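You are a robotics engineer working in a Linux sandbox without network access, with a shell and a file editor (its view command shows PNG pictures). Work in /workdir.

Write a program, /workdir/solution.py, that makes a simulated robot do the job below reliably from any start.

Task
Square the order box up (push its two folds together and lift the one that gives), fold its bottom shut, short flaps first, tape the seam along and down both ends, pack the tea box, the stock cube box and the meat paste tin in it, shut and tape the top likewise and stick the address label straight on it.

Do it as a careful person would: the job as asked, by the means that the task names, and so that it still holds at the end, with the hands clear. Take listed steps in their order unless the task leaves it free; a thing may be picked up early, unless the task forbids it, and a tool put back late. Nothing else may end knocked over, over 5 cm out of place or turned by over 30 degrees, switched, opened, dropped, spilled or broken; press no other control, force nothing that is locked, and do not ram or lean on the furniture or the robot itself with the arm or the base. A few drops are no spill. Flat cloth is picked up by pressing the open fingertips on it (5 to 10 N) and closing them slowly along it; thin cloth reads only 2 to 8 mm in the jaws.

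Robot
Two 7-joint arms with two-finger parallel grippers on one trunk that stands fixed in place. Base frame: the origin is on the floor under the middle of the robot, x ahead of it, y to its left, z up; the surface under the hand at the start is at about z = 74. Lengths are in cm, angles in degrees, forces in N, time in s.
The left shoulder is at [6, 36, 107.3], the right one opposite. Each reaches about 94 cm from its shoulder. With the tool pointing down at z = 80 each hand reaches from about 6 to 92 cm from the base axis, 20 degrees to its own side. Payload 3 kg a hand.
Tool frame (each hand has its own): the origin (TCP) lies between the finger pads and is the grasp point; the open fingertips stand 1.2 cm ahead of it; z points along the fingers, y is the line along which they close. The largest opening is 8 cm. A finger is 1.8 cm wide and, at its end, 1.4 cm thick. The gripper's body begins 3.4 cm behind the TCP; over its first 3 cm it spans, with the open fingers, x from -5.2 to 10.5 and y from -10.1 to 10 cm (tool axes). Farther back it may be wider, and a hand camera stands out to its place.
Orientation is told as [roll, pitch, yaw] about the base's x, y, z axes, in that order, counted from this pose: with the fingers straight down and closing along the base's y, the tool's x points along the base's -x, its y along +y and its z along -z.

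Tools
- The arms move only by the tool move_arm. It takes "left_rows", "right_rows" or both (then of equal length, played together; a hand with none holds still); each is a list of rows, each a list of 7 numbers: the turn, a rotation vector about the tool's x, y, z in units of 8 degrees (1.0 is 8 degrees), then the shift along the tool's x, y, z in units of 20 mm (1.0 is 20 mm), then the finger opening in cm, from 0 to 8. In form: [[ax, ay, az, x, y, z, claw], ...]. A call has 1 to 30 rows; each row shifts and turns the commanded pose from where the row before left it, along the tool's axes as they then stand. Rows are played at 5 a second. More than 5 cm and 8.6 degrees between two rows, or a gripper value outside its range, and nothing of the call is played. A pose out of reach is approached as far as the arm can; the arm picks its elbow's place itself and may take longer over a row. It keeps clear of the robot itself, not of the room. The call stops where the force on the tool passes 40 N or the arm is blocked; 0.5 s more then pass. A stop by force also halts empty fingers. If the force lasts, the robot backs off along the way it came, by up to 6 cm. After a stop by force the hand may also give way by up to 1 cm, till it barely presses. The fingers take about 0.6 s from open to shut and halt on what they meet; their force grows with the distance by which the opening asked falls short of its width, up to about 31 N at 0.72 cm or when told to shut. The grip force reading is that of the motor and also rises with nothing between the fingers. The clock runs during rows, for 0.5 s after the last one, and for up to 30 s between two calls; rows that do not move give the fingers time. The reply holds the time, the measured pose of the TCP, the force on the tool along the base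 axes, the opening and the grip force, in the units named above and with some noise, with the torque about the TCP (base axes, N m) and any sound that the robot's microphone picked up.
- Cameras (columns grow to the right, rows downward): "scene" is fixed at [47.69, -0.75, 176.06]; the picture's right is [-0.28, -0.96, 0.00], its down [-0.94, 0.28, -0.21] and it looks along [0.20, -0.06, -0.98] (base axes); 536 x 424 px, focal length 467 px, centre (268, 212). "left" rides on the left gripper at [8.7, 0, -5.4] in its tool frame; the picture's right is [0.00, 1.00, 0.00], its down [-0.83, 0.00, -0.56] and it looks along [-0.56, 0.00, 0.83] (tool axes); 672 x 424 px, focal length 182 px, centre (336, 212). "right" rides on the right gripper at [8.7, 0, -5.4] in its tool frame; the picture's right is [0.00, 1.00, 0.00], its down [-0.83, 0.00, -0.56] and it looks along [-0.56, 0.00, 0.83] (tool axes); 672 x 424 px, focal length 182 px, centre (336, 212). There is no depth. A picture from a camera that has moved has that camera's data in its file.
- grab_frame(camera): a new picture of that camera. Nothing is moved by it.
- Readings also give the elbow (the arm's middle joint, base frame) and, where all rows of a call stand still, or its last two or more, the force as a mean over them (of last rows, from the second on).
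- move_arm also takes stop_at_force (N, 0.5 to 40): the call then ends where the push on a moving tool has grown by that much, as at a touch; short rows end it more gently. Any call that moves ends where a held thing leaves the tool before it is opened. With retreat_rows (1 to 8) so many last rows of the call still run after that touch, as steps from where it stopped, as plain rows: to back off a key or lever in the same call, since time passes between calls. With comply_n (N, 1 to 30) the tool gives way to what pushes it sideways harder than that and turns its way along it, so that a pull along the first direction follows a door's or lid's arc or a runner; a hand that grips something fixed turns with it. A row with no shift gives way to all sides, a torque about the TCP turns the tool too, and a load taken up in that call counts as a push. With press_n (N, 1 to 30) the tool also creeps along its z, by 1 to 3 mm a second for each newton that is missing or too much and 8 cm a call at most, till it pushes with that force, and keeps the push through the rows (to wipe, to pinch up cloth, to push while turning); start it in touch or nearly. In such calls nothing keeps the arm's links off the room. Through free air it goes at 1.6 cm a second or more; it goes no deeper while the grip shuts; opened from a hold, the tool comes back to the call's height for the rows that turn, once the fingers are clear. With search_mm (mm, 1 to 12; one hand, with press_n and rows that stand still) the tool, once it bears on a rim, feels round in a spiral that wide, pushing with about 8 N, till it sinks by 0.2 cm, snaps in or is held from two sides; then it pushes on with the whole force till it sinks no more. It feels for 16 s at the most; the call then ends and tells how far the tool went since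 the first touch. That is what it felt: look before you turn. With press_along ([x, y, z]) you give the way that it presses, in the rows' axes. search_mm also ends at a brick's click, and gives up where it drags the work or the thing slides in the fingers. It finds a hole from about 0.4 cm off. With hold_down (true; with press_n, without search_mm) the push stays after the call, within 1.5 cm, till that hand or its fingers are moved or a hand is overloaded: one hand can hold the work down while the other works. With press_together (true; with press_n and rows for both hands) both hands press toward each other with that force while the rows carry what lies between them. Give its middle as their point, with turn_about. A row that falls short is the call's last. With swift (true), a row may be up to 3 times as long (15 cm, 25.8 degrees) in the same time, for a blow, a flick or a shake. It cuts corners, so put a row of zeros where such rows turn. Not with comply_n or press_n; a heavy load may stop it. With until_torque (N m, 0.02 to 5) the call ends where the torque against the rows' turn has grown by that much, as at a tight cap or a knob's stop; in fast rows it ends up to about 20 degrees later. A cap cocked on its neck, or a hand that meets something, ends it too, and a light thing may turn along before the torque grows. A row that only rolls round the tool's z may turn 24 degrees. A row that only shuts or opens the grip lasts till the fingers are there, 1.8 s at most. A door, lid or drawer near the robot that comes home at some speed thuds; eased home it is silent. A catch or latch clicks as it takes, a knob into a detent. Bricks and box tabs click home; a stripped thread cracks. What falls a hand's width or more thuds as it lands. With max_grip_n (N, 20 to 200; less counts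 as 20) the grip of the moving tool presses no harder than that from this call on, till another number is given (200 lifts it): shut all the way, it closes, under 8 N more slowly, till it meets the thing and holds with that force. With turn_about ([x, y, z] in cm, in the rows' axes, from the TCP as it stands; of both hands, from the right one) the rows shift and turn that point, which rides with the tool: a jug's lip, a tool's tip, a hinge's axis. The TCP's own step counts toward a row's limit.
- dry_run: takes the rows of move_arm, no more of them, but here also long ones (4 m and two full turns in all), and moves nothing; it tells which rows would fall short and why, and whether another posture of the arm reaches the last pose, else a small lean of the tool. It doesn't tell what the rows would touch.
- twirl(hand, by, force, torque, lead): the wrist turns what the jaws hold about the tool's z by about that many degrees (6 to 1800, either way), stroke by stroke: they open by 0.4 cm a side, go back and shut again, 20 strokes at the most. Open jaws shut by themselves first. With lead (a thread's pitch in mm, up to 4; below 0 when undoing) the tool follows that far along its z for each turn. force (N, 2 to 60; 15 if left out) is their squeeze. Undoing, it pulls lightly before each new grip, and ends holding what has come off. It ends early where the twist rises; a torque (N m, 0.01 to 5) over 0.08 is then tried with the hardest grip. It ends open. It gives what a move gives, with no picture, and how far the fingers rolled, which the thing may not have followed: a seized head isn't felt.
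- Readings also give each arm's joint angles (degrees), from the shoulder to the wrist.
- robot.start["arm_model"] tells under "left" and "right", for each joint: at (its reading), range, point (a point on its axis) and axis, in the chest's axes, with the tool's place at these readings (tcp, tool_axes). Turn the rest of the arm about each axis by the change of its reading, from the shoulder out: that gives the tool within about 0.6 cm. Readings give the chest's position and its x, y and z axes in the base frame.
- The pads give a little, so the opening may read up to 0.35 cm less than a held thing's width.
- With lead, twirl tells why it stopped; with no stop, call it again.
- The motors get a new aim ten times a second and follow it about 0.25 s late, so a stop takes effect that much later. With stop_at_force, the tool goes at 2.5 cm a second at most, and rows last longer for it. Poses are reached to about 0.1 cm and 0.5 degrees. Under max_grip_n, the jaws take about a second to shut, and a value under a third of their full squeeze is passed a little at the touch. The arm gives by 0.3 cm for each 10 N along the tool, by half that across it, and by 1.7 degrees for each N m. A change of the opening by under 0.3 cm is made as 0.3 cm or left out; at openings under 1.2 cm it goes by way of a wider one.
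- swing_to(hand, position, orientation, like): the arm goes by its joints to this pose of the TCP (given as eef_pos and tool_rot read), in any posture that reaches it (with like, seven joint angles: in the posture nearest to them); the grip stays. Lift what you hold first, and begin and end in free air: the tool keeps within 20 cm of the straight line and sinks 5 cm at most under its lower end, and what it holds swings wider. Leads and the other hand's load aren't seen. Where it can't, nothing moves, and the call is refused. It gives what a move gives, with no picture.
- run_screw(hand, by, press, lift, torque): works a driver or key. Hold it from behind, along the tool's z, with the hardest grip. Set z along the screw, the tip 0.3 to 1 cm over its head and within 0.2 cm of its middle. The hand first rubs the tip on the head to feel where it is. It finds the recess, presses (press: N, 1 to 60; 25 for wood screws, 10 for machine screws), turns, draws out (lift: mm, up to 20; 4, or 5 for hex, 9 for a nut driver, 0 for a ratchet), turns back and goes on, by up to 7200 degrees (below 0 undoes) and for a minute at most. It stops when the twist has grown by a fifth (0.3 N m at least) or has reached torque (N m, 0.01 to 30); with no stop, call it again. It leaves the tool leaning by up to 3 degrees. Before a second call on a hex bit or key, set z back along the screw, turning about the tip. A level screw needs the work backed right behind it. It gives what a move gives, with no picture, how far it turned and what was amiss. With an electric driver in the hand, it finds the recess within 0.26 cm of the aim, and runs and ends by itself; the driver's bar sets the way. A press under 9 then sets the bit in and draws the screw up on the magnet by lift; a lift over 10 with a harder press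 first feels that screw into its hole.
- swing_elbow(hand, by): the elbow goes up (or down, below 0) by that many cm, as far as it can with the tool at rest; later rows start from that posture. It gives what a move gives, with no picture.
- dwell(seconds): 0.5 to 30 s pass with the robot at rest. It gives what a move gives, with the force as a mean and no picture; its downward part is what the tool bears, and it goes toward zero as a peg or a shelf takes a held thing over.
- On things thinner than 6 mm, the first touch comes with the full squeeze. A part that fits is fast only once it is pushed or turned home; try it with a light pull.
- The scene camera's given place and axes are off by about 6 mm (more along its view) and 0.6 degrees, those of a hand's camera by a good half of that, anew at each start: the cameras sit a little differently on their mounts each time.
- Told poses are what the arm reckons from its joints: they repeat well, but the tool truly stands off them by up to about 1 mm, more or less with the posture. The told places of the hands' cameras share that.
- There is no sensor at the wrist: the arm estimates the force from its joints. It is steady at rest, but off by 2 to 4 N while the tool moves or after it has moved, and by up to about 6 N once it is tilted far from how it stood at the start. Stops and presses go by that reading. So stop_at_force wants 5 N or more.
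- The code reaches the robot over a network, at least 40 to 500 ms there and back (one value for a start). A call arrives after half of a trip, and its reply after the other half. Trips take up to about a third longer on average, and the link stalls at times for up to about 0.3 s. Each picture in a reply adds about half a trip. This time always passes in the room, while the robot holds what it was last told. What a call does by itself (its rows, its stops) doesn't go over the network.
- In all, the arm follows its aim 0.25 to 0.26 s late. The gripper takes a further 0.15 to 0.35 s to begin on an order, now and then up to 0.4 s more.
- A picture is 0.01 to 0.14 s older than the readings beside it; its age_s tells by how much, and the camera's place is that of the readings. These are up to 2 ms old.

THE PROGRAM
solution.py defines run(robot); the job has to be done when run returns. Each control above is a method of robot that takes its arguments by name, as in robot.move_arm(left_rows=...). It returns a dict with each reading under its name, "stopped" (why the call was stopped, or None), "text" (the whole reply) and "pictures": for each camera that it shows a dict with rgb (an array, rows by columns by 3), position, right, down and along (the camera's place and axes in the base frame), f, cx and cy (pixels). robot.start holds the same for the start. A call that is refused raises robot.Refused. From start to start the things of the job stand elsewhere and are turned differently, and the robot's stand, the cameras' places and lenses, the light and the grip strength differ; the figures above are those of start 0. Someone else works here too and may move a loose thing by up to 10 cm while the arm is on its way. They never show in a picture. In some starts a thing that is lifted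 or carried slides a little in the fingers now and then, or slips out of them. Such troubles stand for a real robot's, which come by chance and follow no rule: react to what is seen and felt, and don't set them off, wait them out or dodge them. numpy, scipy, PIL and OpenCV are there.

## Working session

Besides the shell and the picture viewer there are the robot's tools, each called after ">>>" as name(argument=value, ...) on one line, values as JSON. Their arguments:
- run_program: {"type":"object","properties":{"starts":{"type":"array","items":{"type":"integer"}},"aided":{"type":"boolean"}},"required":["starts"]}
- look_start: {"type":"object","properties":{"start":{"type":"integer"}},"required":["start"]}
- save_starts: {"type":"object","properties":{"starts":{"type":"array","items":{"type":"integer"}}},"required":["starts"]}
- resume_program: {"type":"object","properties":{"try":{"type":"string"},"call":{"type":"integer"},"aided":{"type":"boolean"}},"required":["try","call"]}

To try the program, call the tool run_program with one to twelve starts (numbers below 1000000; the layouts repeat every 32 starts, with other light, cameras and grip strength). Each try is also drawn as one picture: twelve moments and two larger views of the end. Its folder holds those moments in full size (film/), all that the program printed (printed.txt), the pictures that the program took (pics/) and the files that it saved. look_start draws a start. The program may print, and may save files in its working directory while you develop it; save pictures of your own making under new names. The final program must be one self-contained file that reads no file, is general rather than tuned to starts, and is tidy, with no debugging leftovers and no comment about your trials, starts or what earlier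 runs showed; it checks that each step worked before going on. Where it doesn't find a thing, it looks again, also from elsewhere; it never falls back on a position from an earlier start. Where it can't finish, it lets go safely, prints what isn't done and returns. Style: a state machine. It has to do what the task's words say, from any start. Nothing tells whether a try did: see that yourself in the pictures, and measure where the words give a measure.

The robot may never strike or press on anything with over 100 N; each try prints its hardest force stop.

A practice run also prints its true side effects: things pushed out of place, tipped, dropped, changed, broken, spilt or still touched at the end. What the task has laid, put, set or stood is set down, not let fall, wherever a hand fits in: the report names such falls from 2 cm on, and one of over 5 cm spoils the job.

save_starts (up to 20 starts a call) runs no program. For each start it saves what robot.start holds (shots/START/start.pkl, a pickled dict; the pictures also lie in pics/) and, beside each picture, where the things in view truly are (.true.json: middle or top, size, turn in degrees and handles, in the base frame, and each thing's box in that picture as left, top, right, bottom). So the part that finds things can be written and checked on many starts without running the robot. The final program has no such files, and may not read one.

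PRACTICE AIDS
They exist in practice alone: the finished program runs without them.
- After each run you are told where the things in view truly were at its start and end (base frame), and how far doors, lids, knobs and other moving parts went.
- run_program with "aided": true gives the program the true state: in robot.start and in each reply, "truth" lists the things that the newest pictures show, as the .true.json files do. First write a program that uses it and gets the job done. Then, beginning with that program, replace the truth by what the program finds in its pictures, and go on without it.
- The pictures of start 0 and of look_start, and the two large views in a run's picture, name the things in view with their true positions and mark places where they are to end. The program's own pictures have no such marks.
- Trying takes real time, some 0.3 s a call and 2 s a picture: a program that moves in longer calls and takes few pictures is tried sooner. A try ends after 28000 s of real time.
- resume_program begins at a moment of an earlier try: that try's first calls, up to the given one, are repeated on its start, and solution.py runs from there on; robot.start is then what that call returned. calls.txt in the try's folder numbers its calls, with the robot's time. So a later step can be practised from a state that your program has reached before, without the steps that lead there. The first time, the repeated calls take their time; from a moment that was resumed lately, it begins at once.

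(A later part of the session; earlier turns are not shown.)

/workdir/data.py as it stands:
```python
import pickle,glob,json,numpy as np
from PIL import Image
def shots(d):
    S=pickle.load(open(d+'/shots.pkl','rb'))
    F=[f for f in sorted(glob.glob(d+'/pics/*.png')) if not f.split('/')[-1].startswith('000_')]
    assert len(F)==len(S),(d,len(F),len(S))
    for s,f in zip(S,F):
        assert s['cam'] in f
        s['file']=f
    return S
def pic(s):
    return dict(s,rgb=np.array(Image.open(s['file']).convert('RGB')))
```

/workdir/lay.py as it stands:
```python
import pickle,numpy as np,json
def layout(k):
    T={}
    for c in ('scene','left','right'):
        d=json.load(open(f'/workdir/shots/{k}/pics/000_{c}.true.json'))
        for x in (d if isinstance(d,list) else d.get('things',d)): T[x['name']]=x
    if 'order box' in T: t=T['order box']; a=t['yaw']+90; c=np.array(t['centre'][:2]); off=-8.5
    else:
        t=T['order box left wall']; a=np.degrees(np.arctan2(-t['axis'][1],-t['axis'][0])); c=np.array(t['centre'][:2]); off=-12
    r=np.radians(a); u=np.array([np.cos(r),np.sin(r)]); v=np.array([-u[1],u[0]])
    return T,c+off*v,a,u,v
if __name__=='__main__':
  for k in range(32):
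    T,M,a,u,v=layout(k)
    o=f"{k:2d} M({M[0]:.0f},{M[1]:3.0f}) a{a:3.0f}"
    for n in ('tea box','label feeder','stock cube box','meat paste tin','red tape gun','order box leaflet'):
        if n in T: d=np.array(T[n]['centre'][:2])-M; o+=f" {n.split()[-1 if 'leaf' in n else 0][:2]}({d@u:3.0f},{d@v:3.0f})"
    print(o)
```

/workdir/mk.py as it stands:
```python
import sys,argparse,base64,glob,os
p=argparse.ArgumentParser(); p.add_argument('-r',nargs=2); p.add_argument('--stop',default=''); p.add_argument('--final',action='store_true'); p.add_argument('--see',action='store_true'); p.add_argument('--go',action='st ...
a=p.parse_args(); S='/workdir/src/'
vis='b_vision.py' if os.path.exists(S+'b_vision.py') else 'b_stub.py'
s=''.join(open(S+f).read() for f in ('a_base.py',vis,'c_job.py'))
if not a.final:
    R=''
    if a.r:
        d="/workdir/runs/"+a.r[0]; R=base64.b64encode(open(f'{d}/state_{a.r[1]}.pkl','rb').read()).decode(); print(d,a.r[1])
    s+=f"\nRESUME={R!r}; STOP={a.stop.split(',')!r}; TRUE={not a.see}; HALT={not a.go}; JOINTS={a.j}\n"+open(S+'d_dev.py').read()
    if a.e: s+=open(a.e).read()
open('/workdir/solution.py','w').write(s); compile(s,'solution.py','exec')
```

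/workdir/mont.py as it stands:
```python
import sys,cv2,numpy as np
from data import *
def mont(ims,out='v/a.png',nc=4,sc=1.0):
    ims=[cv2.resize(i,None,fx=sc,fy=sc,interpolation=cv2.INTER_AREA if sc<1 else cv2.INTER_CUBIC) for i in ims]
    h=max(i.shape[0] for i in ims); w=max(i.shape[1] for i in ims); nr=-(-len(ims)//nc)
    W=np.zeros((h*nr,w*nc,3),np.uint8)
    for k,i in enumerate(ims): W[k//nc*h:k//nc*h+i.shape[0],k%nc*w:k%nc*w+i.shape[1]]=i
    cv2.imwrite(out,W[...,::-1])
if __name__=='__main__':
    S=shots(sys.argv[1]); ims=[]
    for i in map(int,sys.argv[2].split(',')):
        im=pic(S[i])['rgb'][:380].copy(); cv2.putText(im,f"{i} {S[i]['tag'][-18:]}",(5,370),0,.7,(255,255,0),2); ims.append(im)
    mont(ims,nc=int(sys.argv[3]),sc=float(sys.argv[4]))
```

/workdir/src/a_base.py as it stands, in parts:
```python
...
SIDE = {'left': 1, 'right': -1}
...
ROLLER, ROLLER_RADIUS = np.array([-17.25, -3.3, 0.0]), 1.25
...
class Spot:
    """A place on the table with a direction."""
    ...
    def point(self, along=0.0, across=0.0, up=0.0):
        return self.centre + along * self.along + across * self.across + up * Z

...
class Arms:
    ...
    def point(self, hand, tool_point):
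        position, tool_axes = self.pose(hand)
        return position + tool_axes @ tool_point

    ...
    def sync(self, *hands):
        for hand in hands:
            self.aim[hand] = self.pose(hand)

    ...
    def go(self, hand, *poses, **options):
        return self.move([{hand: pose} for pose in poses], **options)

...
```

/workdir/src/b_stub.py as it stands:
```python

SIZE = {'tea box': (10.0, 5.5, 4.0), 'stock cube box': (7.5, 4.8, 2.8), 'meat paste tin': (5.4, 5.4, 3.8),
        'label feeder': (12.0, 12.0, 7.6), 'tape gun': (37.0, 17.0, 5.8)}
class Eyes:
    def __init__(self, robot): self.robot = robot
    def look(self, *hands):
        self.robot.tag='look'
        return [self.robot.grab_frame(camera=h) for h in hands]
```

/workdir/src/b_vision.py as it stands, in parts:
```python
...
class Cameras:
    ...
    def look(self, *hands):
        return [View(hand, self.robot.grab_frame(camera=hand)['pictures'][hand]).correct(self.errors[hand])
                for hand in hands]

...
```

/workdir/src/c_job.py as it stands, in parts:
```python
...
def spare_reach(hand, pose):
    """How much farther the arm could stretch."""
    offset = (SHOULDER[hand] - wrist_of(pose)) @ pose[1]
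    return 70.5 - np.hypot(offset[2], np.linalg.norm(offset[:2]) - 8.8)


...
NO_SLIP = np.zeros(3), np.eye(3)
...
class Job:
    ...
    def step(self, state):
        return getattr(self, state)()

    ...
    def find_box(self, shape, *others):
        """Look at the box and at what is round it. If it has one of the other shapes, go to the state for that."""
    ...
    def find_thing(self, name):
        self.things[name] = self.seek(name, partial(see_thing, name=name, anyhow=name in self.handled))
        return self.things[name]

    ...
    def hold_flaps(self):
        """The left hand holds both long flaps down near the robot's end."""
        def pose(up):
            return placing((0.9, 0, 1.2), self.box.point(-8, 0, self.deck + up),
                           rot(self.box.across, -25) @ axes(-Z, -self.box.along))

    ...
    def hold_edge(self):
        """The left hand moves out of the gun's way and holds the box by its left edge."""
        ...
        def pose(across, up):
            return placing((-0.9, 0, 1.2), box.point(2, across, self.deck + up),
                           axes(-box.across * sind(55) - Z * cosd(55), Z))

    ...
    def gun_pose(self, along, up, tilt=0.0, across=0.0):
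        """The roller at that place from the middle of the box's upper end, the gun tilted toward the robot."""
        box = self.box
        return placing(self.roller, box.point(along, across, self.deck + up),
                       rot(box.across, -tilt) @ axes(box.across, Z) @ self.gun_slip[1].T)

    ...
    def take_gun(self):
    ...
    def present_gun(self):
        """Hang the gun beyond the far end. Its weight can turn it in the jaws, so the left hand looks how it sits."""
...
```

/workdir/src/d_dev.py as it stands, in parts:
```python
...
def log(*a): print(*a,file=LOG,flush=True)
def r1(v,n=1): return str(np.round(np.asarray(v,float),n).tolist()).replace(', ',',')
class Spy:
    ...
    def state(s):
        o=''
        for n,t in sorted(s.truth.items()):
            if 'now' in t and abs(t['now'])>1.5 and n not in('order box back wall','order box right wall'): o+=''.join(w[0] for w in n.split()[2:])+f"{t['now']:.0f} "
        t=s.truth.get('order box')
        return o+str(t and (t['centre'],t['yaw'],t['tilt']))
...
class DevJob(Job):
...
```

```bash
cd /workdir; for s in 44 47 46; do echo "--- $s"; awk '/^== tape/{c++} c==1' runs/075_start$s/log.txt | awk '/^== inspect/{exit} {print}' | grep -A40 SLIP | grep " r\[" | tail -24 | cut -c1-110 | head -19; done
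```

```text
--- 44
124 t209 r[81.1,-16.5,30.1] F[0,-1,-3] w2.19 g23  
125 t214 r[78.7,-16.1,35.6] F[6,-2,-6] w2.24 g23  heard: rip
126 t217 r[75.3,-15.1,38.1] F[1,0,-5] w2.19 g23  
127 t219 r[75.2,-15.1,37.8] F[2,1,0] w2.19 g23 TOUCH heard: rip
128 t222 r[66.5,-13.2,37.5] F[2,0,3] w2.19 g23  heard: rip
135 t239 r[50.9,-9.7,37.6] F[3,-1,0] w2.19 g23  heard: rip, rip, rip, rip
136 t242 r[35.6,-6.2,26.5] F[3,0,2] w2.19 g23  heard: rip
137 t245 r[33.9,-5.9,24.9] F[1,0,-4] w2.19 g23  heard: rip
138 t247 r[34.2,-6.0,24.9] F[-5,1,-1] w2.21 g23  
139 t250 r[34.5,-6.0,19.6] F[-5,2,-2] w2.24 g23  heard: rip
140 t252 r[40.5,-7.4,27.5] F[-1,-1,-5] w2.24 g23  
141 t253 r[41.7,-7.7,28.3] F[2,0,-6] w2.24 g23  heard: snap
142 t255 r[36.9,-6.6,28.3] F[4,-2,-3] w2.24 g23  
143 t258 r[40.4,-32.0,36.9] F[2,0,-4] w2.21 g24  
144 t265 r[67.0,-64.0,22.7] F[2,3,-4] w2.19 g23  
145 t267 r[67.5,-66.3,22.0] F[2,-1,-3] w2.19 g23  
146 t270 r[67.2,-66.3,4.2] F[1,1,-3] w2.19 g23  
147 t272 r[67.2,-66.4,2.9] F[0,0,2] w2.19 g23  
148 t274 r[67.2,-66.4,2.8] F[2,0,3] w5.00  
--- 47
121 t243 r[81.8,-12.2,47.8] F[0,1,-4] w2.21 g24  
122 t247 r[66.3,10.7,36.2] F[0,1,-2] w2.21 g24  
126 t261 r[81.6,-12.5,47.7] F[0,2,-2] w2.21 g24  
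127 t263 r[81.7,-12.5,34.3] F[0,1,-2] w2.21 g24  
137 t279 r[80.3,-12.0,30.5] F[0,1,-2] w2.21 g24  
138 t284 r[77.9,-11.6,35.9] F[2,0,-3] w2.24 g24  heard: rip
139 t288 r[74.3,-10.6,38.4] F[0,1,-2] w2.21 g24  
140 t290 r[74.4,-10.6,38.2] F[0,1,1] w2.21 g24 TOUCH heard: rip
141 t293 r[65.3,-8.7,38.0] F[2,1,7] w2.21 g24  heard: rip
148 t312 r[49.7,-5.3,38.0] F[2,1,4] w2.21 g24  heard: rip, rip, rip, rip
149 t316 r[34.1,-1.9,26.6] F[0,0,3] w2.21 g24  heard: rip
150 t319 r[32.4,-1.5,25.0] F[-1,1,-3] w2.21 g24  
151 t321 r[32.6,-1.6,24.9] F[-6,2,-2] w2.21 g24  heard: rip
152 t324 r[33.0,-1.7,19.8] F[-7,2,-1] w2.21 g24  heard: rip
153 t327 r[39.1,-3.1,27.7] F[-2,0,-3] w2.22 g24  
154 t328 r[40.4,-3.4,28.6] F[-2,1,-3] w2.22 g24  heard: snap
155 t330 r[35.6,-2.3,28.5] F[2,1,-3] w2.22 g23  
156 t333 r[39.5,-27.8,37.1] F[0,2,-3] w2.21 g24  
157 t340 r[72.1,-46.9,22.3] F[0,2,-3] w2.21 g23  
--- 46
122 t205 r[80.0,-3.6,30.2] F[-4,-1,-4] w2.18 g34  
123 t210 r[77.7,-3.1,35.7] F[1,-4,-6] w2.22 g35  heard: rip, rip
124 t212 r[74.1,-2.0,38.2] F[-5,-2,-5] w2.18 g35  heard: rip
125 t214 r[74.1,-2.0,37.8] F[-5,-2,-1] w2.18 g35 TOUCH 
126 t218 r[65.4,0.2,37.5] F[-3,-2,3] w2.18 g35  heard: rip
133 t234 r[49.9,4.2,37.6] F[-4,-2,-2] w2.18 g35  heard: rip, rip, rip, rip
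134 t237 r[34.7,8.1,26.7] F[-4,-1,-1] w2.18 g35  heard: rip
135 t240 r[32.9,8.5,25.1] F[-4,0,-4] w2.18 g36  
136 t241 r[33.1,8.5,25.0] F[-5,-1,-4] w2.18 g35  
137 t244 r[33.3,8.3,19.7] F[-11,0,-4] w2.18 g36  heard: rip
138 t247 r[39.4,6.8,27.3] F[-8,-1,-5] w2.22 g35  
139 t248 r[40.6,6.4,28.1] F[-8,0,-5] w2.22 g35  heard: snap
140 t249 r[35.8,7.6,28.2] F[-4,-2,-4] w2.22 g34  
141 t253 r[38.9,-18.0,36.7] F[-5,-2,-6] w2.22 g35  
142 t260 r[66.5,-48.6,21.8] F[1,0,-4] w2.18 g35  
143 t261 r[67.2,-50.8,21.1] F[1,0,-5] w2.18 g35  
144 t263 r[67.0,-50.9,12.3] F[0,0,0] w0.00 g27 q[-1,30,-14,110,11,40,-26] stopped in row 7 (right hand): the h
145 t270 r[66.8,-50.9,3.3] F[-2,1,0] w0.00 g27  
146 t271 r[66.8,-51.0,2.7] F[-2,1,0] w0.00 g27  
```

```bash
cd /workdir; ls -d runs/*start16 runs/*start6; for s in 067_start16 067_start6; do echo "--- $s"; awk '/^== tape/{c++} c==1' runs/$s/log.txt | awk '/^== turn/{exit} {print}' | grep " r\[\|SLIP\|TAPE\|BOX" | tail -28 | cut -c1-130 | sed -n '1,21p;27,28p'; done
```

```text
runs/062_start16
runs/064_start16
runs/065_start16
runs/066_start16
runs/067_start16
runs/067_start6
runs/068_start6
runs/069_start6
runs/070_start6
runs/071_start6
runs/072_start6
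runs/073_start6
--- 067_start16
   BOX p42 long flaps ajar -> long flaps ajar[63.4,-9.7,-12.9] [0.78,0.9][0.52,0.63][0.67,0.59] err[0.2,0.1,-0.3] bbf45 fbf45 lbf9
121 t207 r[62.5,-58.8,24.8] F[-1,0,2] w7.99  
123 t208 r[66.6,-59.1,14.9] F[0,-2,2] w7.99  
125 t210 r[68.4,-59.0,8.8] F[-1,-1,2] w5.00  
126 t213 r[68.4,-59.1,2.9] F[-1,-1,1] w5.00  
127 t215 r[68.4,-59.1,2.9] F[0,0,2] w2.19 g21  
128 t217 r[68.4,-59.1,20.8] F[-1,-1,-2] w2.19 g20  
129 t225 r[77.2,-29.9,33.6] F[-4,2,-4] w2.19 g20  
130 t227 r[82.5,-14.1,34.3] F[-3,2,-3] w2.19 g21  
131 t228 r[82.7,-14.1,34.0] F[-3,1,-3] w2.19 g20  
   SLIP p46 ('[-0.3,0.0,0.2]', np.float64(18.9)) [0.75] true [-0.3,0.0,-0.1] 17.7
139 t240 r[81.2,-13.8,30.3] F[-3,0,-2] w2.19 g20  
140 t243 r[78.9,-13.4,31.8] F[0,0,-5] w2.24 g20  
141 t244 r[81.2,-13.8,30.3] F[-4,1,-2] w2.19 g21  
142 t248 r[78.5,-13.3,31.8] F[0,-1,-5] w2.27 g20  
143 t249 r[81.2,-13.8,30.3] F[-2,-1,-3] w2.19 g20  
144 t252 r[78.2,-13.3,31.8] F[-1,-1,-3] w2.32 g20  
145 t254 r[81.2,-13.9,30.3] F[-4,1,-4] w2.19 g19  
146 t258 r[77.7,-13.1,31.8] F[1,1,-5] w2.35 g20  
147 t261 r[78.3,-28.6,36.3] F[-4,0,-3] w2.19 g20  
148 t269 r[67.4,-57.2,21.5] F[-1,0,-3] w2.19 g20  
155 t281 r[68.1,-59.0,24.0] F[0,0,0] w6.51  
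156 t282 l[56.0,-8.3,33.5] F[1,-1,0] w7.99 r[68.1,-59.0,33.9] F[-1,0,2] w6.51  
--- 067_start6
   BOX p38 long flaps ajar -> long flaps ajar[62.4,1.3,-11.6] [0.6,0.94][0.5,0.49][0.62,0.47] err[0.2,0.4,0.2] bbf44 fbf45 lbf91 l
107 t168 r[62.4,-45.4,24.8] F[0,0,2] w7.99  
109 t170 r[66.4,-45.3,15.0] F[-1,0,2] w7.99  
111 t172 r[68.3,-45.4,8.9] F[0,1,1] w5.00  
112 t174 r[68.4,-45.4,2.9] F[-1,1,1] w5.00  
113 t177 r[68.4,-45.4,2.9] F[-2,2,3] w2.20 g22  
114 t179 r[68.3,-45.4,20.7] F[-1,0,-4] w2.20 g22  
115 t185 r[76.7,-18.4,33.9] F[-3,3,-4] w2.20 g22  
116 t187 r[81.8,-2.8,34.5] F[0,1,-2] w2.20 g22  
117 t188 r[81.8,-2.6,34.1] F[-2,3,-3] w2.20 g22  
   SLIP p42 ('[-0.1,0.0,0.1]', np.float64(19.2)) [0.8] true [-0.2,0.0,0.0] 18.0
125 t199 r[80.3,-2.4,30.1] F[0,2,-2] w2.20 g22  
126 t201 r[78.0,-2.0,31.7] F[3,0,-2] w2.24 g22  
127 t203 r[80.4,-2.4,30.1] F[-2,1,-1] w2.20 g22  
128 t206 r[77.6,-1.9,31.6] F[1,2,-2] w2.28 g22  
129 t207 r[80.4,-2.3,30.2] F[0,2,-2] w2.20 g22  
130 t211 r[77.2,-1.8,31.6] F[2,0,-2] w2.32 g22  
131 t212 r[80.2,-2.4,30.1] F[-2,1,-2] w2.20 g22  
132 t216 r[76.8,-1.7,31.6] F[1,1,-2] w2.37 g22  
133 t219 r[77.6,-17.2,36.1] F[-2,3,-3] w2.20 g22  
134 t226 r[67.2,-43.0,21.8] F[-1,1,-2] w2.20 g22  
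141 t238 r[68.3,-45.4,23.7] F[-1,1,1] w6.50  
142 t240 l[55.0,2.8,32.8] F[2,-2,-2] w7.99 r[68.3,-45.4,33.7] F[-2,0,2] w6.50  
```

```bash
cd /workdir; cat > e.py <<'E'

DevJob.mark=lambda s: None
def experiment(job,spy):
    job.find_thing('tape gun'); job.find_box('long flaps ajar'); job.take_gun(); job.present_gun(); job.hold_flaps(); job.step('mark')
    arms=job.arms
    def roll(*points, **o):
        arms.go('right', *[job.gun_pose(*p) for p in points], pivot=job.roller, **o)
    def info(tag):
        job.cameras.look('left'); job.cameras.look('right'); T=spy.truth; p,R=arms.pose('right'); t=T['red tape gun']
        log('   ',tag,'gun',r1((np.array(t['centre'])-p)@R,2),r1((np.array(t['handles'][0])-p)@R,2),'box',T['order box']['centre'],T['order box']['yaw'],[k for k in T if 'tape' in k])
    roll((15, -1), (15, -6.1), step=1.5, turn=4); info('free')
    for w in (13.6,13.2,12.8,12.4,12.0,11.6,11.2):
        roll((w,-6.1),(w,-6.1),(w,-6.1),step=0.4); info(w)
E
python mk.py -r 075_start48 98 -e e.py --see
```

```text
/workdir/runs/075_start48 98
```

>>> resume_program(try="075_start48", call=98, aided=true)

```text
start 48: the program ran to its end; ended at 250 s after 59 calls; force stops 0; side effects: order box back bottom is still touched; order box front bottom is still touched; order gun is still touched; picture: runs/077_start48/film.png
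truly, at the start (base frame, cm): order box middle [70.5, -13.4, 74.2], turned -75.0 degrees; tea box middle [56.9, 13.1, 76.0], turned 18.0 degrees; order box inside top [66.2, -14.5, 82.8], turned -75.0 degrees; stock cube box middle [50.0, -26.9, 75.4], turned -180.0 degrees; meat paste tin middle [51.2, -36.1, 75.9], turned -24.0 degrees; address label middle [79.9, 16.4, 81.5], turned -90.0 degrees; label feeder middle [82.5, 16.4, 77.7], turned -90.0 degrees; order box left wall middle [69.6, -10.0, 74.9], turned to 2.0 degrees (shut 90.0, open 0.0); order box left bottom flap middle [60.9, -12.3, 74.9], turned to 0.0 degrees (shut 90.0, open 0.0); order box left top flap middle [78.3, -7.7, 74.9], turned to 0.0 degrees (shut 90.0, open 0.0); order box front bottom flap middle [61.5, -15.8, 74.2], turned to 0.0 degrees (shut 90.0, open 0.0); order box front top flap middle [79.6, -11.0, 74.2], turned to 0.0 degrees (shut 90.0, open 0.0); order box back bottom flap middle [65.8, -32.2, 75.2], turned to 0.0 degrees (shut 90.0, open 0.0); order box right bottom flap middle [67.0, -35.5, 74.5], turned to -0.0 degrees (shut 90.0, open 0.0)
truly, at the end (base frame, cm): order box middle [60.7, -18.2, 87.6], turned -12.0 degrees; tea box middle [56.9, 13.1, 76.0], turned 18.0 degrees; order box inside top [62.5, -9.7, 92.1], turned -12.0 degrees; stock cube box middle [50.0, -26.9, 75.4], turned -180.0 degrees; meat paste tin middle [51.2, -36.1, 75.9], turned -24.0 degrees; order box left bottom flap middle [55.1, -8.2, 92.2], turned to 91.1 degrees (shut 90.0, open 0.0); red tape gun middle [79.4, -13.5, 100.7], turned -28.0 degrees; order box left wall middle [50.9, -7.1, 87.6], turned to 87.7 degrees (shut 90.0, open 0.0); order box front bottom flap middle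 [61.6, -14.0, 92.7], turned to 90.3 degrees (shut 90.0, open 0.0); order box back bottom flap middle [64.1, -5.6, 92.7], turned to 90.4 degrees (shut 90.0, open 0.0); order box back wall middle [65.0, -1.4, 87.6], turned to 92.3 degrees (shut 90.0, open 0.0); order box right bottom flap middle [70.6, -11.3, 91.9], turned to 95.1 degrees (shut 90.0, open 0.0); order box left top flap middle [50.9, -7.1, 78.7], turned to 0.0 degrees (shut 90.0, open 0.0); order box right wall middle [74.7, -12.4, 87.6], turned to 87.7 degrees (shut 90.0, open 0.0); order box front top flap middle [60.7, -18.0, 78.3], turned to 1.8 degrees (shut 90.0, open 0.0); order box right top flap middle [74.7, -12.4, 78.7], turned to -0.0 degrees (shut 90.0, open 0.0)
truly, parts that move: order box left wall turns from 90 (shut) to 0 (open) degrees: 2 at the start, 2 to 132.6 on the way, 87.7 at the end; order box left bottom flap turns from 90 (shut) to 0 (open) degrees: 0 at the start, 0 to 158.1 on the way, 91.1 at the end; order box left top flap turns from 90 (shut) to 0 (open) degrees: 0 at the start, 0 to 0 on the way, 0 at the end; order box front bottom flap turns from 90 (shut) to 0 (open) degrees: 0 at the start, -0.3 to 90.3 on the way, 90.3 at the end; order box front top flap turns from 90 (shut) to 0 (open) degrees: 0 at the start, -0.1 to 1.8 on the way, 1.8 at the end; order box back bottom flap turns from 90 (shut) to 0 (open) degrees: 0 at the start, 0 to 90.4 on the way, 90.4 at the end; order box right bottom flap turns from 90 (shut) to 0 (open) degrees: -0 at the start, -0 to 165 on the way, 95.1 at the end; order box back wall turns from 90 (shut) to 0 (open) degrees: 178 at the start, 47.4 to 178 on the way, 92.3 at the end
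```

```bash
cd /workdir; sed -n '/== mark/,$p' runs/077_start48/log.txt | cut -c1-200
```

```text
== mark call 133 t235
134 t237 r[80.9,-13.9,29.9] F[-2,-3,-3] w2.21 g21  
    free gun [-3.33,1.76,0.03] [5.97,0.04,0.34] box [60.7, -18.2, 87.6] -12.0 ['red tape gun']
137 t239 r[79.6,-13.5,30.0] F[-2,-3,-5] w2.21 g21  
    13.6 gun [-3.35,1.67,0.04] [5.95,-0.04,0.33] box [60.7, -18.2, 87.6] -12.0 ['red tape gun']
140 t241 r[79.2,-13.4,30.0] F[1,0,-3] w2.21 g21  
    13.2 gun [-3.41,1.75,0.01] [5.9,0.01,0.37] box [60.7, -18.2, 87.6] -12.0 ['red tape gun']
143 t243 r[78.8,-13.4,29.9] F[2,-2,-6] w2.23 g21  
    12.8 gun [-3.37,1.79,-0.05] [5.96,-0.09,0.37] box [60.7, -18.2, 87.6] -12.0 ['red tape gun']
146 t244 r[78.5,-13.3,30.0] F[1,-2,-5] w2.23 g21  
    12.4 gun [-3.35,1.81,-0.06] [5.88,-0.16,0.34] box [60.7, -18.2, 87.6] -12.0 ['red tape gun']
149 t246 r[78.1,-13.2,30.0] F[0,-3,-4] w2.28 g21  
    12.0 gun [-3.35,1.9,-0.03] [5.89,-0.25,0.31] box [60.7, -18.2, 87.6] -12.0 ['red tape gun']
152 t248 r[77.7,-13.1,30.0] F[3,-2,-4] w2.32 g21  
    11.6 gun [-3.31,1.97,-0.04] [5.84,-0.41,0.35] box [60.7, -18.2, 87.6] -12.0 ['red tape gun']
155 t249 r[77.3,-13.0,30.0] F[2,-4,-4] w2.37 g22  
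    11.2 gun [-3.33,2.11,0.01] [5.82,-0.56,0.34] box [60.7, -18.2, 87.6] -12.0 ['red tape gun']
END bbf90 fbf90 ftf2 lbf91 lw88 rbf95 ([60.7, -18.2, 87.6], -12.0, 90)
```

```bash
cd /workdir; cat > k8.py <<'E'
exec(open('src/a_base.py').read()+open('src/b_vision.py').read()+open('src/c_job.py').read())
class J(Job):
    def __init__(s): s.gun_slip=NO_SLIP
j=J()
for up in (False,True):
  j.upright=up
  for x,y in ((60,-8),(63,-9.5),(63,2),(66,-8),(67,3),(65,-15),(67,-20)):
    j.box=Spot(x,y,-12)
    print(up,x,y,[round(float(spare_reach('right',j.gun_pose(12.5,-6.1,t))),1) for t in (0,-15,-30,-45,-60)],[round(float(spare_reach('right',j.gun_pose(15,-6.1,t))),1) for t in (0,-15,-30,-45,-60)])
E
python k8.py; python chk.py 2>&1 | tail -34 | cut -c1-150
```

```text
False 60 -8 [13.5, 9.3, 5.4, 2.1, -0.5] [11.2, 6.9, 3.0, -0.3, -2.9]
False 63 -9.5 [10.7, 6.4, 2.5, -0.8, -3.4] [8.3, 4.0, 0.1, -3.2, -5.8]
False 63 2 [8.7, 4.7, 1.1, -2.1, -4.6] [6.5, 2.5, -1.2, -4.4, -6.9]
False 66 -8 [7.6, 3.3, -0.5, -3.8, -6.4] [5.2, 0.9, -2.9, -6.2, -8.8]
False 67 3 [4.6, 0.6, -3.0, -6.2, -8.6] [2.3, -1.7, -5.3, -8.5, -10.9]
False 65 -15 [8.9, 4.5, 0.6, -2.8, -5.4] [6.4, 2.1, -1.9, -5.2, -7.8]
False 67 -20 [6.6, 2.2, -1.8, -5.1, -7.8] [4.1, -0.2, -4.2, -7.6, -10.2]
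True 60 -8 [12.6, 8.3, 4.2, 0.6, -2.4] [10.3, 5.9, 1.8, -1.8, -4.7]
True 63 -9.5 [9.8, 5.4, 1.3, -2.3, -5.2] [7.4, 3.1, -1.0, -4.6, -7.6]
True 63 2 [7.8, 3.8, -0.1, -3.6, -6.4] [5.6, 1.5, -2.4, -5.8, -8.6]
True 66 -8 [6.7, 2.4, -1.7, -5.3, -8.2] [4.4, 0.0, -4.0, -7.6, -10.5]
True 67 3 [3.8, -0.3, -4.2, -7.6, -10.4] [1.6, -2.5, -6.4, -9.8, -12.6]
True 65 -15 [8.0, 3.6, -0.6, -4.3, -7.2] [5.6, 1.1, -3.0, -6.7, -9.6]
True 67 -20 [5.8, 1.3, -2.9, -6.6, -9.5] [3.3, -1.2, -5.3, -9.0, -11.9]
0 [66, -11, -7] sh0 t0 cr3.8 reach14 room1.7 bench[62, -10] 22 ok ok ok 0s
1 [73, -5, -3] sh0 t0 cr2.2 reach10 room1.6 bench[62, -5] 21 ok ok tea [4, -4] 0s
2 [68, -4, 12] sh0 t-4 cr3.4 reach10 room3.0 bench[62, -6] 21 ok ok ok 0s
3 [60, -14, 6] sh6 t0 cr8.6 reach18 room2.0 bench[62, -10] 25 ok ok ok 0s
4 [62, -17, 13] sh2 t-4 cr3.7 reach11 room2.1 bench[62, -10] 19 ok ok ok 0s
5 [72, -5, 9] sh0 t-4 cr-1.5 reach8 room0.3 bench[62, -8] 22 stoc[-4, 2] ok ok 0s
6 [63, 1, -4] sh0 t4 cr3.4 reach21 room3.0 bench[62, 2] 22 ok ok ok 0s
7 [71, -17, 7] sh0 t-8 cr9.0 reach9 room2.7 bench[62, -10] 18 ok ok tea B[64, -14] 0s
8 [74, -19, 0] sh6 t0 cr0.1 reach8 room0.8 bench[64, -15] 21 stoc[-4, 0] ok ok 0s
9 [69, -2, 3] sh2 t-8 cr3.1 reach14 room1.3 bench[62, -3] 21 ok ok ok 0s
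10 [64, -9, 0] sh0 t-8 cr0.1 reach16 room1.7 bench[62, -8] 25 stoc[0, 6] ok tea [-2, -4] 0s
11 [63, -12, -1] sh2 t-4 cr2.7 reach17 room1.8 bench[62, -8] 25 ok ok ok 0s
12 [57, -21, 5] sh0 t0 cr5.3 reach15 room2.7 bench[63, -13] 21 ok ok tea [-2, 0] 0s
13 [68, 1, 0] sh0 t8 cr0.1 reach10 room1.3 bench[62, -3] 22 ok ok ok 0s
14 [66, 5, -2] sh0 t0 cr0.3 reach19 room2.6 bench[62, 2] 22 ok ok tea [-2, -2] 0s
15 [74, -4, 0] sh2 t0 cr0.1 reach11 room2.0 bench[62, -8] 22 stoc[-4, 0] ok tea [-10, -6] 0s
16 [73, -22, 15] sh6 t-16 cr5.7 reach9 room1.4 bench[63, -10] 18 stoc[12, -6] ok ok 0s
17 [61, -22, -4] sh2 t0 cr7.1 reach15 room3.5 bench[63, -12] 21 ok ok ok 0s
18 [68, -11, 5] sh0 t0 cr12.4 reach10 room2.8 bench[62, -8] 22 ok ok ok 0s
19 [74, -9, 0] sh0 t0 cr0.1 reach9 room1.2 bench[62, -8] 24 ok ok ok 0s
20 [68, -20, 10] sh0 t-8 cr7.3 reach9 room1.8 bench[63, -12] 19 ok ok ok 0s
21 [68, -4, 0] sh0 t0 cr0.1 reach15 room2.0 bench[62, -5] 22 ok ok ok 0s
22 [66, -9, 6] sh0 t0 cr1.3 reach12 room1.8 bench[62, -8] 26 stoc[0, 4] ok tea [0, -2] 0s
23 [67, -20, 7] sh6 t0 cr-1.6 reach9 room1.2 bench[65, -19] 23 ok ok ok 0s
24 [62, -3, 12] sh0 t0 cr3.7 reach12 room1.8 bench[62, -5] 21 ok ok ok 0s
25 [64, -14, 0] sh4 t0 cr0.1 reach18 room1.1 bench[64, -14] 21 stoc[0, 4] ok tea [-4, -2] 0s
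26 [64, -4, 0] sh0 t0 cr0.1 reach20 room1.8 bench[62, -5] 21 ok ok ok 0s
27 [66, -10, 18] sh0 t-12 cr8.3 reach11 room2.0 bench[62, -8] 25 ok ok ok 0s
28 [68, -12, -11] sh0 t0 cr-1.0 reach10 room1.6 bench[62, -8] 26 ok ok ok 0s
29 [72, -11, 0] sh0 t-4 cr-1.6 reach10 room0.1 bench[62, -10] 22 ok ok tea [-2, 6] 0s
30 [60, -9, -14] sh0 t0 cr1.5 reach16 room2.0 bench[62, -8] 25 ok ok ok 0s
31 [64, 2, 6] sh0 t0 cr-1.1 reach16 room2.3 bench[62, -8] 21 ok ok ok 0s
```

```bash
cd /workdir; ls runs/077_start48/pics | head -20 | tr '\n' ' '; cat crop.py | head -20
```

```text
125_left.json 125_left.png 126_right.json 126_right.png 128_left.json 128_left.png 129_right.json 129_right.png 132_right.json 132_right.png 134_right.json 134_right.png 145_left.json 145_left.png 158_left.json 158_left.png 166_left.json 166_left.png 167_right.json 167_right.png import sys,cv2,numpy as np
from data import *
from mont import mont
# crop.py dir:idx:x0,y0,x1,y1 ... scale ncols
ims=[]
for a in sys.argv[1:-2]:
    d,i,*b=a.split(':'); S=shots('runs/'+d); im=pic(S[int(i)])['rgb']
    if b: x0,y0,x1,y1=map(int,b[0].split(',')); im=im[y0:y1,x0:x1]
    ims.append(im[::-1,::-1].copy())
mont(ims,nc=int(sys.argv[-1]),sc=float(sys.argv[-2]))
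```

```bash
cd /workdir; python -c "
from PIL import Image
a=Image.open('runs/077_start48/pics/134_right.png').rotate(180).crop((220,130,460,424)).resize((600,735),Image.LANCZOS)
b=Image.open('runs/077_start48/film/'+sorted(__import__('os').listdir('runs/077_start48/film'))[-1]); b=b.resize((int(b.width*735/b.height),735))
c=Image.new('RGB',(600+b.width,735)); c.paste(a,(0,0)); c.paste(b,(600,0)); c.save('v/a.png'); print(c.size)"
```

```text
(1776, 735)
```

View /workdir/v/a.png

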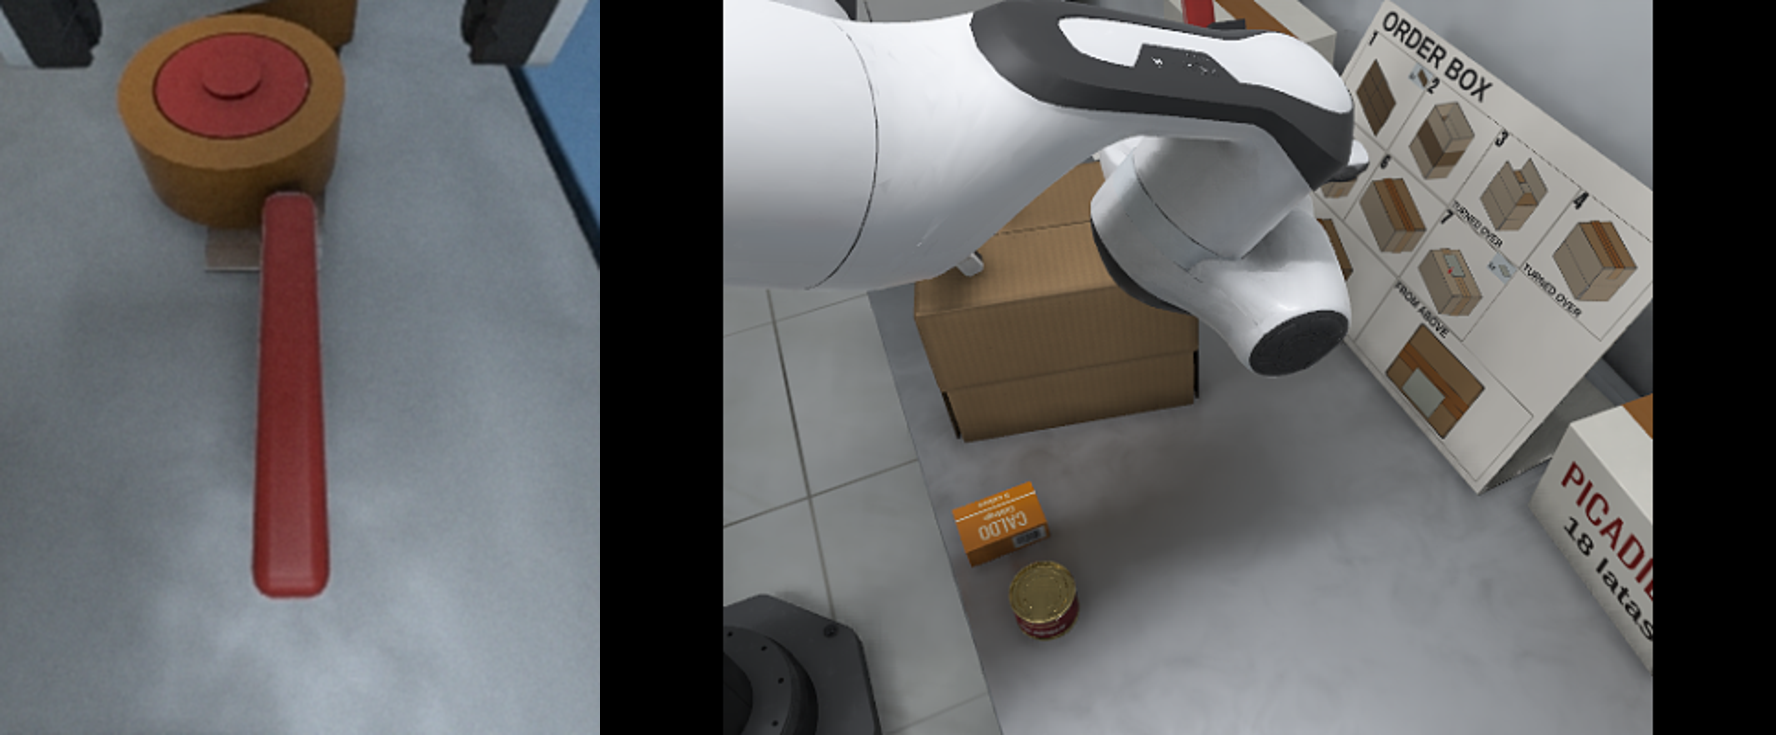

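```bash
cd /workdir; cat > e0.py <<'E'

DevJob.mark=lambda s: None
def tools(job,spy):
    arms=job.arms
    def roll(*points, **o):
        arms.go('right', *[job.gun_pose(*p) for p in points], pivot=job.roller, **o); return 'rip' in arms.heard
    def info(tag):
        job.cameras.look('left'); job.cameras.look('right'); T=spy.truth; p,R=arms.pose('right'); t=T['red tape gun']
        c,h=(np.array(t['centre'])-p)@R,(np.array(t['handles'][0])-p)@R; d=c-h
        log('   ',tag,'gun h',r1(h,2),'twist %.1f pivot %.1f'%(np.degrees(np.arctan2(d[1],-d[0]))-10.4,np.degrees(np.arctan2(d[2],-d[0]))),'box',T['order box']['centre'],T['order box']['yaw'])
    return arms,roll,info
E
cat e0.py > e.py; cat >> e.py <<'E'
def experiment(job,spy):
    arms,roll,info=tools(job,spy); tail=-6.1
    for t,wall in ((10,12.5),(18,12.5),(18,11.9),(-25,12.5),(-25,12.0)):
        log('try',t,wall)
        roll((15,-1,t),(15,tail,t),step=1.5,turn=4)
        roll((wall,tail,t),step=0.4); info('in')
        if roll((wall,-0.6,t),step=0.4): break
    info('wall')
    roll((wall, 0.85,t), (wall - 0.15, 1.35,t), (12, 1.6, 10), step=0.4, turn=4); info('corner')
    roll((12, 0.3, 10), step=0.1, stop_at_force=6); info('touch')
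    log(arms.point('right', job.roller) - job.box.point(up=job.deck))
    job.step('mark')
E
python mk.py -r 077_start48 133 -e e.py --see
```

```text
/workdir/runs/077_start48 133
```

>>> resume_program(try="077_start48", call=133, aided=true)

```text
start 48: the program ran to its end; ended at 248 s after 13 calls; force stops 0; side effects: order box back bottom is still touched; order box front bottom is still touched; order gun is still touched; picture: runs/078_start48/film.png
truly, at the start (base frame, cm): order box middle [70.5, -13.4, 74.2], turned -75.0 degrees; tea box middle [56.9, 13.1, 76.0], turned 18.0 degrees; order box inside top [66.2, -14.5, 82.8], turned -75.0 degrees; stock cube box middle [50.0, -26.9, 75.4], turned -180.0 degrees; meat paste tin middle [51.2, -36.1, 75.9], turned -24.0 degrees; address label middle [79.9, 16.4, 81.5], turned -90.0 degrees; label feeder middle [82.5, 16.4, 77.7], turned -90.0 degrees; order box left wall middle [69.6, -10.0, 74.9], turned to 2.0 degrees (shut 90.0, open 0.0); order box left bottom flap middle [60.9, -12.3, 74.9], turned to 0.0 degrees (shut 90.0, open 0.0); order box left top flap middle [78.3, -7.7, 74.9], turned to 0.0 degrees (shut 90.0, open 0.0); order box front bottom flap middle [61.5, -15.8, 74.2], turned to 0.0 degrees (shut 90.0, open 0.0); order box front top flap middle [79.6, -11.0, 74.2], turned to 0.0 degrees (shut 90.0, open 0.0); order box back bottom flap middle [65.8, -32.2, 75.2], turned to 0.0 degrees (shut 90.0, open 0.0); order box right bottom flap middle [67.0, -35.5, 74.5], turned to -0.0 degrees (shut 90.0, open 0.0)
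truly, at the end (base frame, cm): order box middle [60.7, -18.2, 87.6], turned -12.0 degrees; tea box middle [56.9, 13.1, 76.0], turned 18.0 degrees; order box inside top [62.5, -9.7, 92.1], turned -12.0 degrees; stock cube box middle [50.0, -26.9, 75.4], turned -180.0 degrees; meat paste tin middle [51.2, -36.1, 75.9], turned -24.0 degrees; address label middle [79.9, 16.4, 81.5], turned -90.0 degrees; order box left bottom flap middle [55.1, -8.2, 92.2], turned to 91.1 degrees (shut 90.0, open 0.0); red tape gun middle [77.3, -13.1, 108.8], turned -21.0 degrees; order box left wall middle [50.9, -7.1, 87.6], turned to 87.7 degrees (shut 90.0, open 0.0); order box front bottom flap middle [61.6, -13.9, 92.7], turned to 90.3 degrees (shut 90.0, open 0.0); order box back bottom flap middle [64.1, -5.6, 92.7], turned to 90.4 degrees (shut 90.0, open 0.0); order box back wall middle [65.0, -1.3, 87.6], turned to 92.3 degrees (shut 90.0, open 0.0); order box left top flap middle [50.9, -7.1, 78.7], turned to 0.0 degrees (shut 90.0, open 0.0); order box front top flap middle [60.7, -18.0, 78.3], turned to 1.7 degrees (shut 90.0, open 0.0); order box right wall middle [74.7, -12.3, 87.6], turned to 87.7 degrees (shut 90.0, open 0.0); order box right top flap middle [74.7, -12.4, 78.7], turned to -0.0 degrees (shut 90.0, open 0.0)
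truly, parts that move: order box left wall turns from 90 (shut) to 0 (open) degrees: 2 at the start, 2 to 87.8 on the way, 87.7 at the end; order box left bottom flap turns from 90 (shut) to 0 (open) degrees: 0 at the start, 0 to 91.1 on the way, 91.1 at the end; order box left top flap turns from 90 (shut) to 0 (open) degrees: 0 at the start, 0 to 0 on the way, 0 at the end; order box front bottom flap turns from 90 (shut) to 0 (open) degrees: 0 at the start, 0 to 90.3 on the way, 90.3 at the end; order box front top flap turns from 90 (shut) to 0 (open) degrees: 0 at the start, 0 to 1.9 on the way, 1.7 at the end; order box back bottom flap turns from 90 (shut) to 0 (open) degrees: 0 at the start, 0 to 90.4 on the way, 90.4 at the end; order box right bottom flap turns from 90 (shut) to 0 (open) degrees: -0 at the start, -0 to 95.1 on the way, 95.1 at the end; order box back wall turns from 90 (shut) to 0 (open) degrees: 92.2 at the start, 92.2 to 92.3 on the way, 92.3 at the end
```

```bash
cd /workdir; cut -c1-160 runs/078_start48/log.txt; cat runs/078_start48/printed.txt
```

```text
try 10 12.5
134 t237 r[77.9,-13.2,30.3] F[0,-2,-1] w2.21 g20  
135 t239 r[75.6,-12.7,30.3] F[1,-4,-4] w2.23 g20  
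    in gun h [5.96,-0.09,0.32] twist 1.1 pivot -1.7 box [60.7, -18.2, 87.6] -12.0
138 t243 r[75.6,-12.7,35.8] F[2,-1,-4] w2.23 g21  heard: rip
    wall gun h [5.92,-0.1,0.33] twist 1.4 pivot -2.3 box [60.7, -18.2, 87.6] -12.0
141 t246 r[75.0,-12.6,38.0] F[-2,-3,-3] w2.21 g21  heard: rip
    corner gun h [5.89,0.01,0.34] twist 0.2 pivot -2.2 box [60.7, -18.2, 87.6] -12.0
144 t248 r[75.0,-12.6,37.9] F[-1,-3,-3] w2.21 g22 TOUCH heard: rip
    touch gun h [5.88,-0.05,0.35] twist 0.3 pivot -2.2 box [60.7, -18.2, 87.6] -12.0
[11.82812506 -2.810936    1.54731278]
== mark call 146 t248
END bbf90 fbf90 ftf2 lbf91 lw88 rbf95 ([60.7, -18.2, 87.6], -12.0, 90)
```

```bash
cd /workdir; cat e0.py > e.py; cat >> e.py <<'E'
def experiment(job,spy):
    arms,roll,info=tools(job,spy); tail=-6.1
    arms.reading=spy.r.start; arms.sync(*SIDE); arms.claw={'left':8,'right':0}
    job.box=Spot(63.1,-9.6,-12.8); job.gun_slip=np.array([-0.3,0,0.1]),np.eye(3)
    info('190'); log(arms.point('right', job.roller) - job.box.point(up=job.deck))
    off=arms.point('right', job.roller) - job.box.point(up=job.deck)
    shift, turn = job.gun_slip
    job.gun_slip = shift - turn @ X * (off[2] - ROLLER_RADIUS), turn; log(job.gun_slip[0])
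    level = ROLLER_RADIUS - 0.22
    roll((12, level + 0.05, 10), step=0.5); info('12')
    roll((10, level, 18), (6, level, 20), step=0.5); info('6'); log(spy.state())
    job.hold_edge(); info('edge'); log(spy.state())
    for a in (2,-2,-6,-10):
        roll((a, level, 20), step=0.7); info(a); log(spy.state())
E
python mk.py -r 075_start48 149 -e e.py --see
```

```text
/workdir/runs/075_start48 149
```

>>> resume_program(try="075_start48", call=190, aided=true)

```text
start 48: the program ran to its end; ended at 397 s after 29 calls; force stops 0; side effects: order box back bottom is still touched; order gun is still touched; picture: runs/079_start48/film.png
truly, at the start (base frame, cm): order box middle [70.5, -13.4, 74.2], turned -75.0 degrees; tea box middle [56.9, 13.1, 76.0], turned 18.0 degrees; order box inside top [66.2, -14.5, 82.8], turned -75.0 degrees; stock cube box middle [50.0, -26.9, 75.4], turned -180.0 degrees; meat paste tin middle [51.2, -36.1, 75.9], turned -24.0 degrees; address label middle [79.9, 16.4, 81.5], turned -90.0 degrees; label feeder middle [82.5, 16.4, 77.7], turned -90.0 degrees; order box left wall middle [69.6, -10.0, 74.9], turned to 2.0 degrees (shut 90.0, open 0.0); order box left bottom flap middle [60.9, -12.3, 74.9], turned to 0.0 degrees (shut 90.0, open 0.0); order box left top flap middle [78.3, -7.7, 74.9], turned to 0.0 degrees (shut 90.0, open 0.0); order box front bottom flap middle [61.5, -15.8, 74.2], turned to 0.0 degrees (shut 90.0, open 0.0); order box front top flap middle [79.6, -11.0, 74.2], turned to 0.0 degrees (shut 90.0, open 0.0); order box back bottom flap middle [65.8, -32.2, 75.2], turned to 0.0 degrees (shut 90.0, open 0.0); order box right bottom flap middle [67.0, -35.5, 74.5], turned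 to -0.0 degrees (shut 90.0, open 0.0)
truly, at the end (base frame, cm): order box middle [54.2, -16.8, 87.6], turned -11.0 degrees; tea box middle [56.9, 13.1, 76.0], turned 18.0 degrees; order box inside top [55.8, -8.2, 92.1], turned -11.0 degrees; stock cube box middle [50.0, -26.9, 75.4], turned -180.0 degrees; meat paste tin middle [51.2, -36.1, 75.9], turned -24.0 degrees; address label middle [79.9, 16.4, 81.5], turned -90.0 degrees; red tape gun middle [54.7, -7.6, 108.4], turned -14.0 degrees; order box right bottom flap middle [63.9, -9.6, 91.9], turned to 95.0 degrees (shut 90.0, open 0.0); order box back bottom flap middle [57.2, -4.1, 92.7], turned to 90.4 degrees (shut 90.0, open 0.0); order box right wall middle [68.1, -10.6, 87.6], turned to 87.7 degrees (shut 90.0, open 0.0); order box back wall middle [58.0, 0.2, 87.6], turned to 92.3 degrees (shut 90.0, open 0.0); order box front bottom flap middle [55.0, -12.5, 92.7], turned to 90.3 degrees (shut 90.0, open 0.0); order box right top flap middle [68.1, -10.6, 78.7], turned to -0.0 degrees (shut 90.0, open 0.0); order box left bottom flap middle [48.3, -7.0, 92.2], turned to 91.1 degrees (shut 90.0, open 0.0); order box left wall middle [44.1, -6.0, 87.6], turned to 87.7 degrees (shut 90.0, open 0.0); order box front top flap middle [54.2, -16.7, 78.3], turned to 1.2 degrees (shut 90.0, open 0.0)
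truly, parts that move: order box left wall turns from 90 (shut) to 0 (open) degrees: 2 at the start, 2 to 87.8 on the way, 87.7 at the end; order box left bottom flap turns from 90 (shut) to 0 (open) degrees: 0 at the start, 0 to 91.1 on the way, 91.1 at the end; order box left top flap turns from 90 (shut) to 0 (open) degrees: 0 at the start, 0 to 0 on the way, 0 at the end; order box front bottom flap turns from 90 (shut) to 0 (open) degrees: 0 at the start, 0 to 90.3 on the way, 90.3 at the end; order box front top flap turns from 90 (shut) to 0 (open) degrees: 0 at the start, 0 to 1.6 on the way, 1.2 at the end; order box back bottom flap turns from 90 (shut) to 0 (open) degrees: 0 at the start, 0 to 90.4 on the way, 90.4 at the end; order box right bottom flap turns from 90 (shut) to 0 (open) degrees: -0 at the start, -0 to 95.1 on the way, 95 at the end; order box back wall turns from 90 (shut) to 0 (open) degrees: 92.2 at the start, 92.2 to 92.3 on the way, 92.3 at the end
```

```bash
cd /workdir; cut -c1-160 runs/079_start48/log.txt | grep -v " l\["; cat runs/079_start48/printed.txt
```

```text
    190 gun h [5.37,0.05,0.23] twist -0.0 pivot -1.0 box [58.9, -17.7, 87.6] -11.0
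[11.78732194 -2.72538078  0.27360584]
[0.67639416 0.         0.1       ]
152 t372 r[75.1,-12.4,37.0] F[-1,-2,-3] w2.21 g20  
    12 gun h [5.31,0.05,0.21] twist -0.1 pivot -0.5 box [58.9, -17.7, 87.6] -11.0
155 t375 r[66.4,-10.4,36.6] F[-1,-3,-5] w2.21 g21  
    6 gun h [5.16,0.0,0.19] twist -0.0 pivot -0.7 box [54.2, -16.8, 87.6] -11.0
bbf90 fbf90 lbf91 lw88 rbf95 ([54.2, -16.8, 87.6], -11.0, 90)
    edge gun h [5.18,-0.01,0.17] twist 0.5 pivot -0.5 box [54.2, -16.8, 87.6] -11.0
bbf90 fbf90 lbf91 lw88 rbf95 ([54.2, -16.8, 87.6], -11.0, 90)
167 t390 r[62.6,-9.6,36.9] F[2,-3,-2] w2.48 g21  heard: rip
    2 gun h [4.85,-0.81,0.2] twist 9.3 pivot -0.4 box [54.2, -16.8, 87.6] -11.0
bbf90 fbf90 lbf91 lw88 rbf95 ([54.2, -16.8, 87.6], -11.0, 90)
170 t392 r[58.6,-8.6,37.1] F[-1,-3,5] w2.71 g21  
    -2 gun h [4.67,-1.17,0.17] twist 14.3 pivot -0.3 box [54.2, -16.8, 87.6] -11.0
bbf90 fbf90 lbf91 lw88 rbf95 ([54.2, -16.8, 87.6], -11.0, 90)
173 t395 r[54.6,-7.8,37.1] F[-1,-2,5] w2.71 g21  heard: rip
    -6 gun h [4.69,-1.19,0.22] twist 14.3 pivot -0.4 box [54.2, -16.8, 87.6] -11.0
bbf90 fbf90 lbf91 lw88 rbf95 ([54.2, -16.8, 87.6], -11.0, 90)
176 t397 r[50.7,-6.8,37.1] F[-2,-1,7] w2.71 g21  heard: rip
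    -10 gun h [4.67,-1.17,0.18] twist 14.3 pivot -0.5 box [54.2, -16.8, 87.6] -11.0
bbf90 fbf90 lbf91 lw88 rbf95 ([54.2, -16.8, 87.6], -11.0, 90)
END bbf90 fbf90 lbf91 lw88 rbf95 ([54.2, -16.8, 87.6], -11.0, 90)
```

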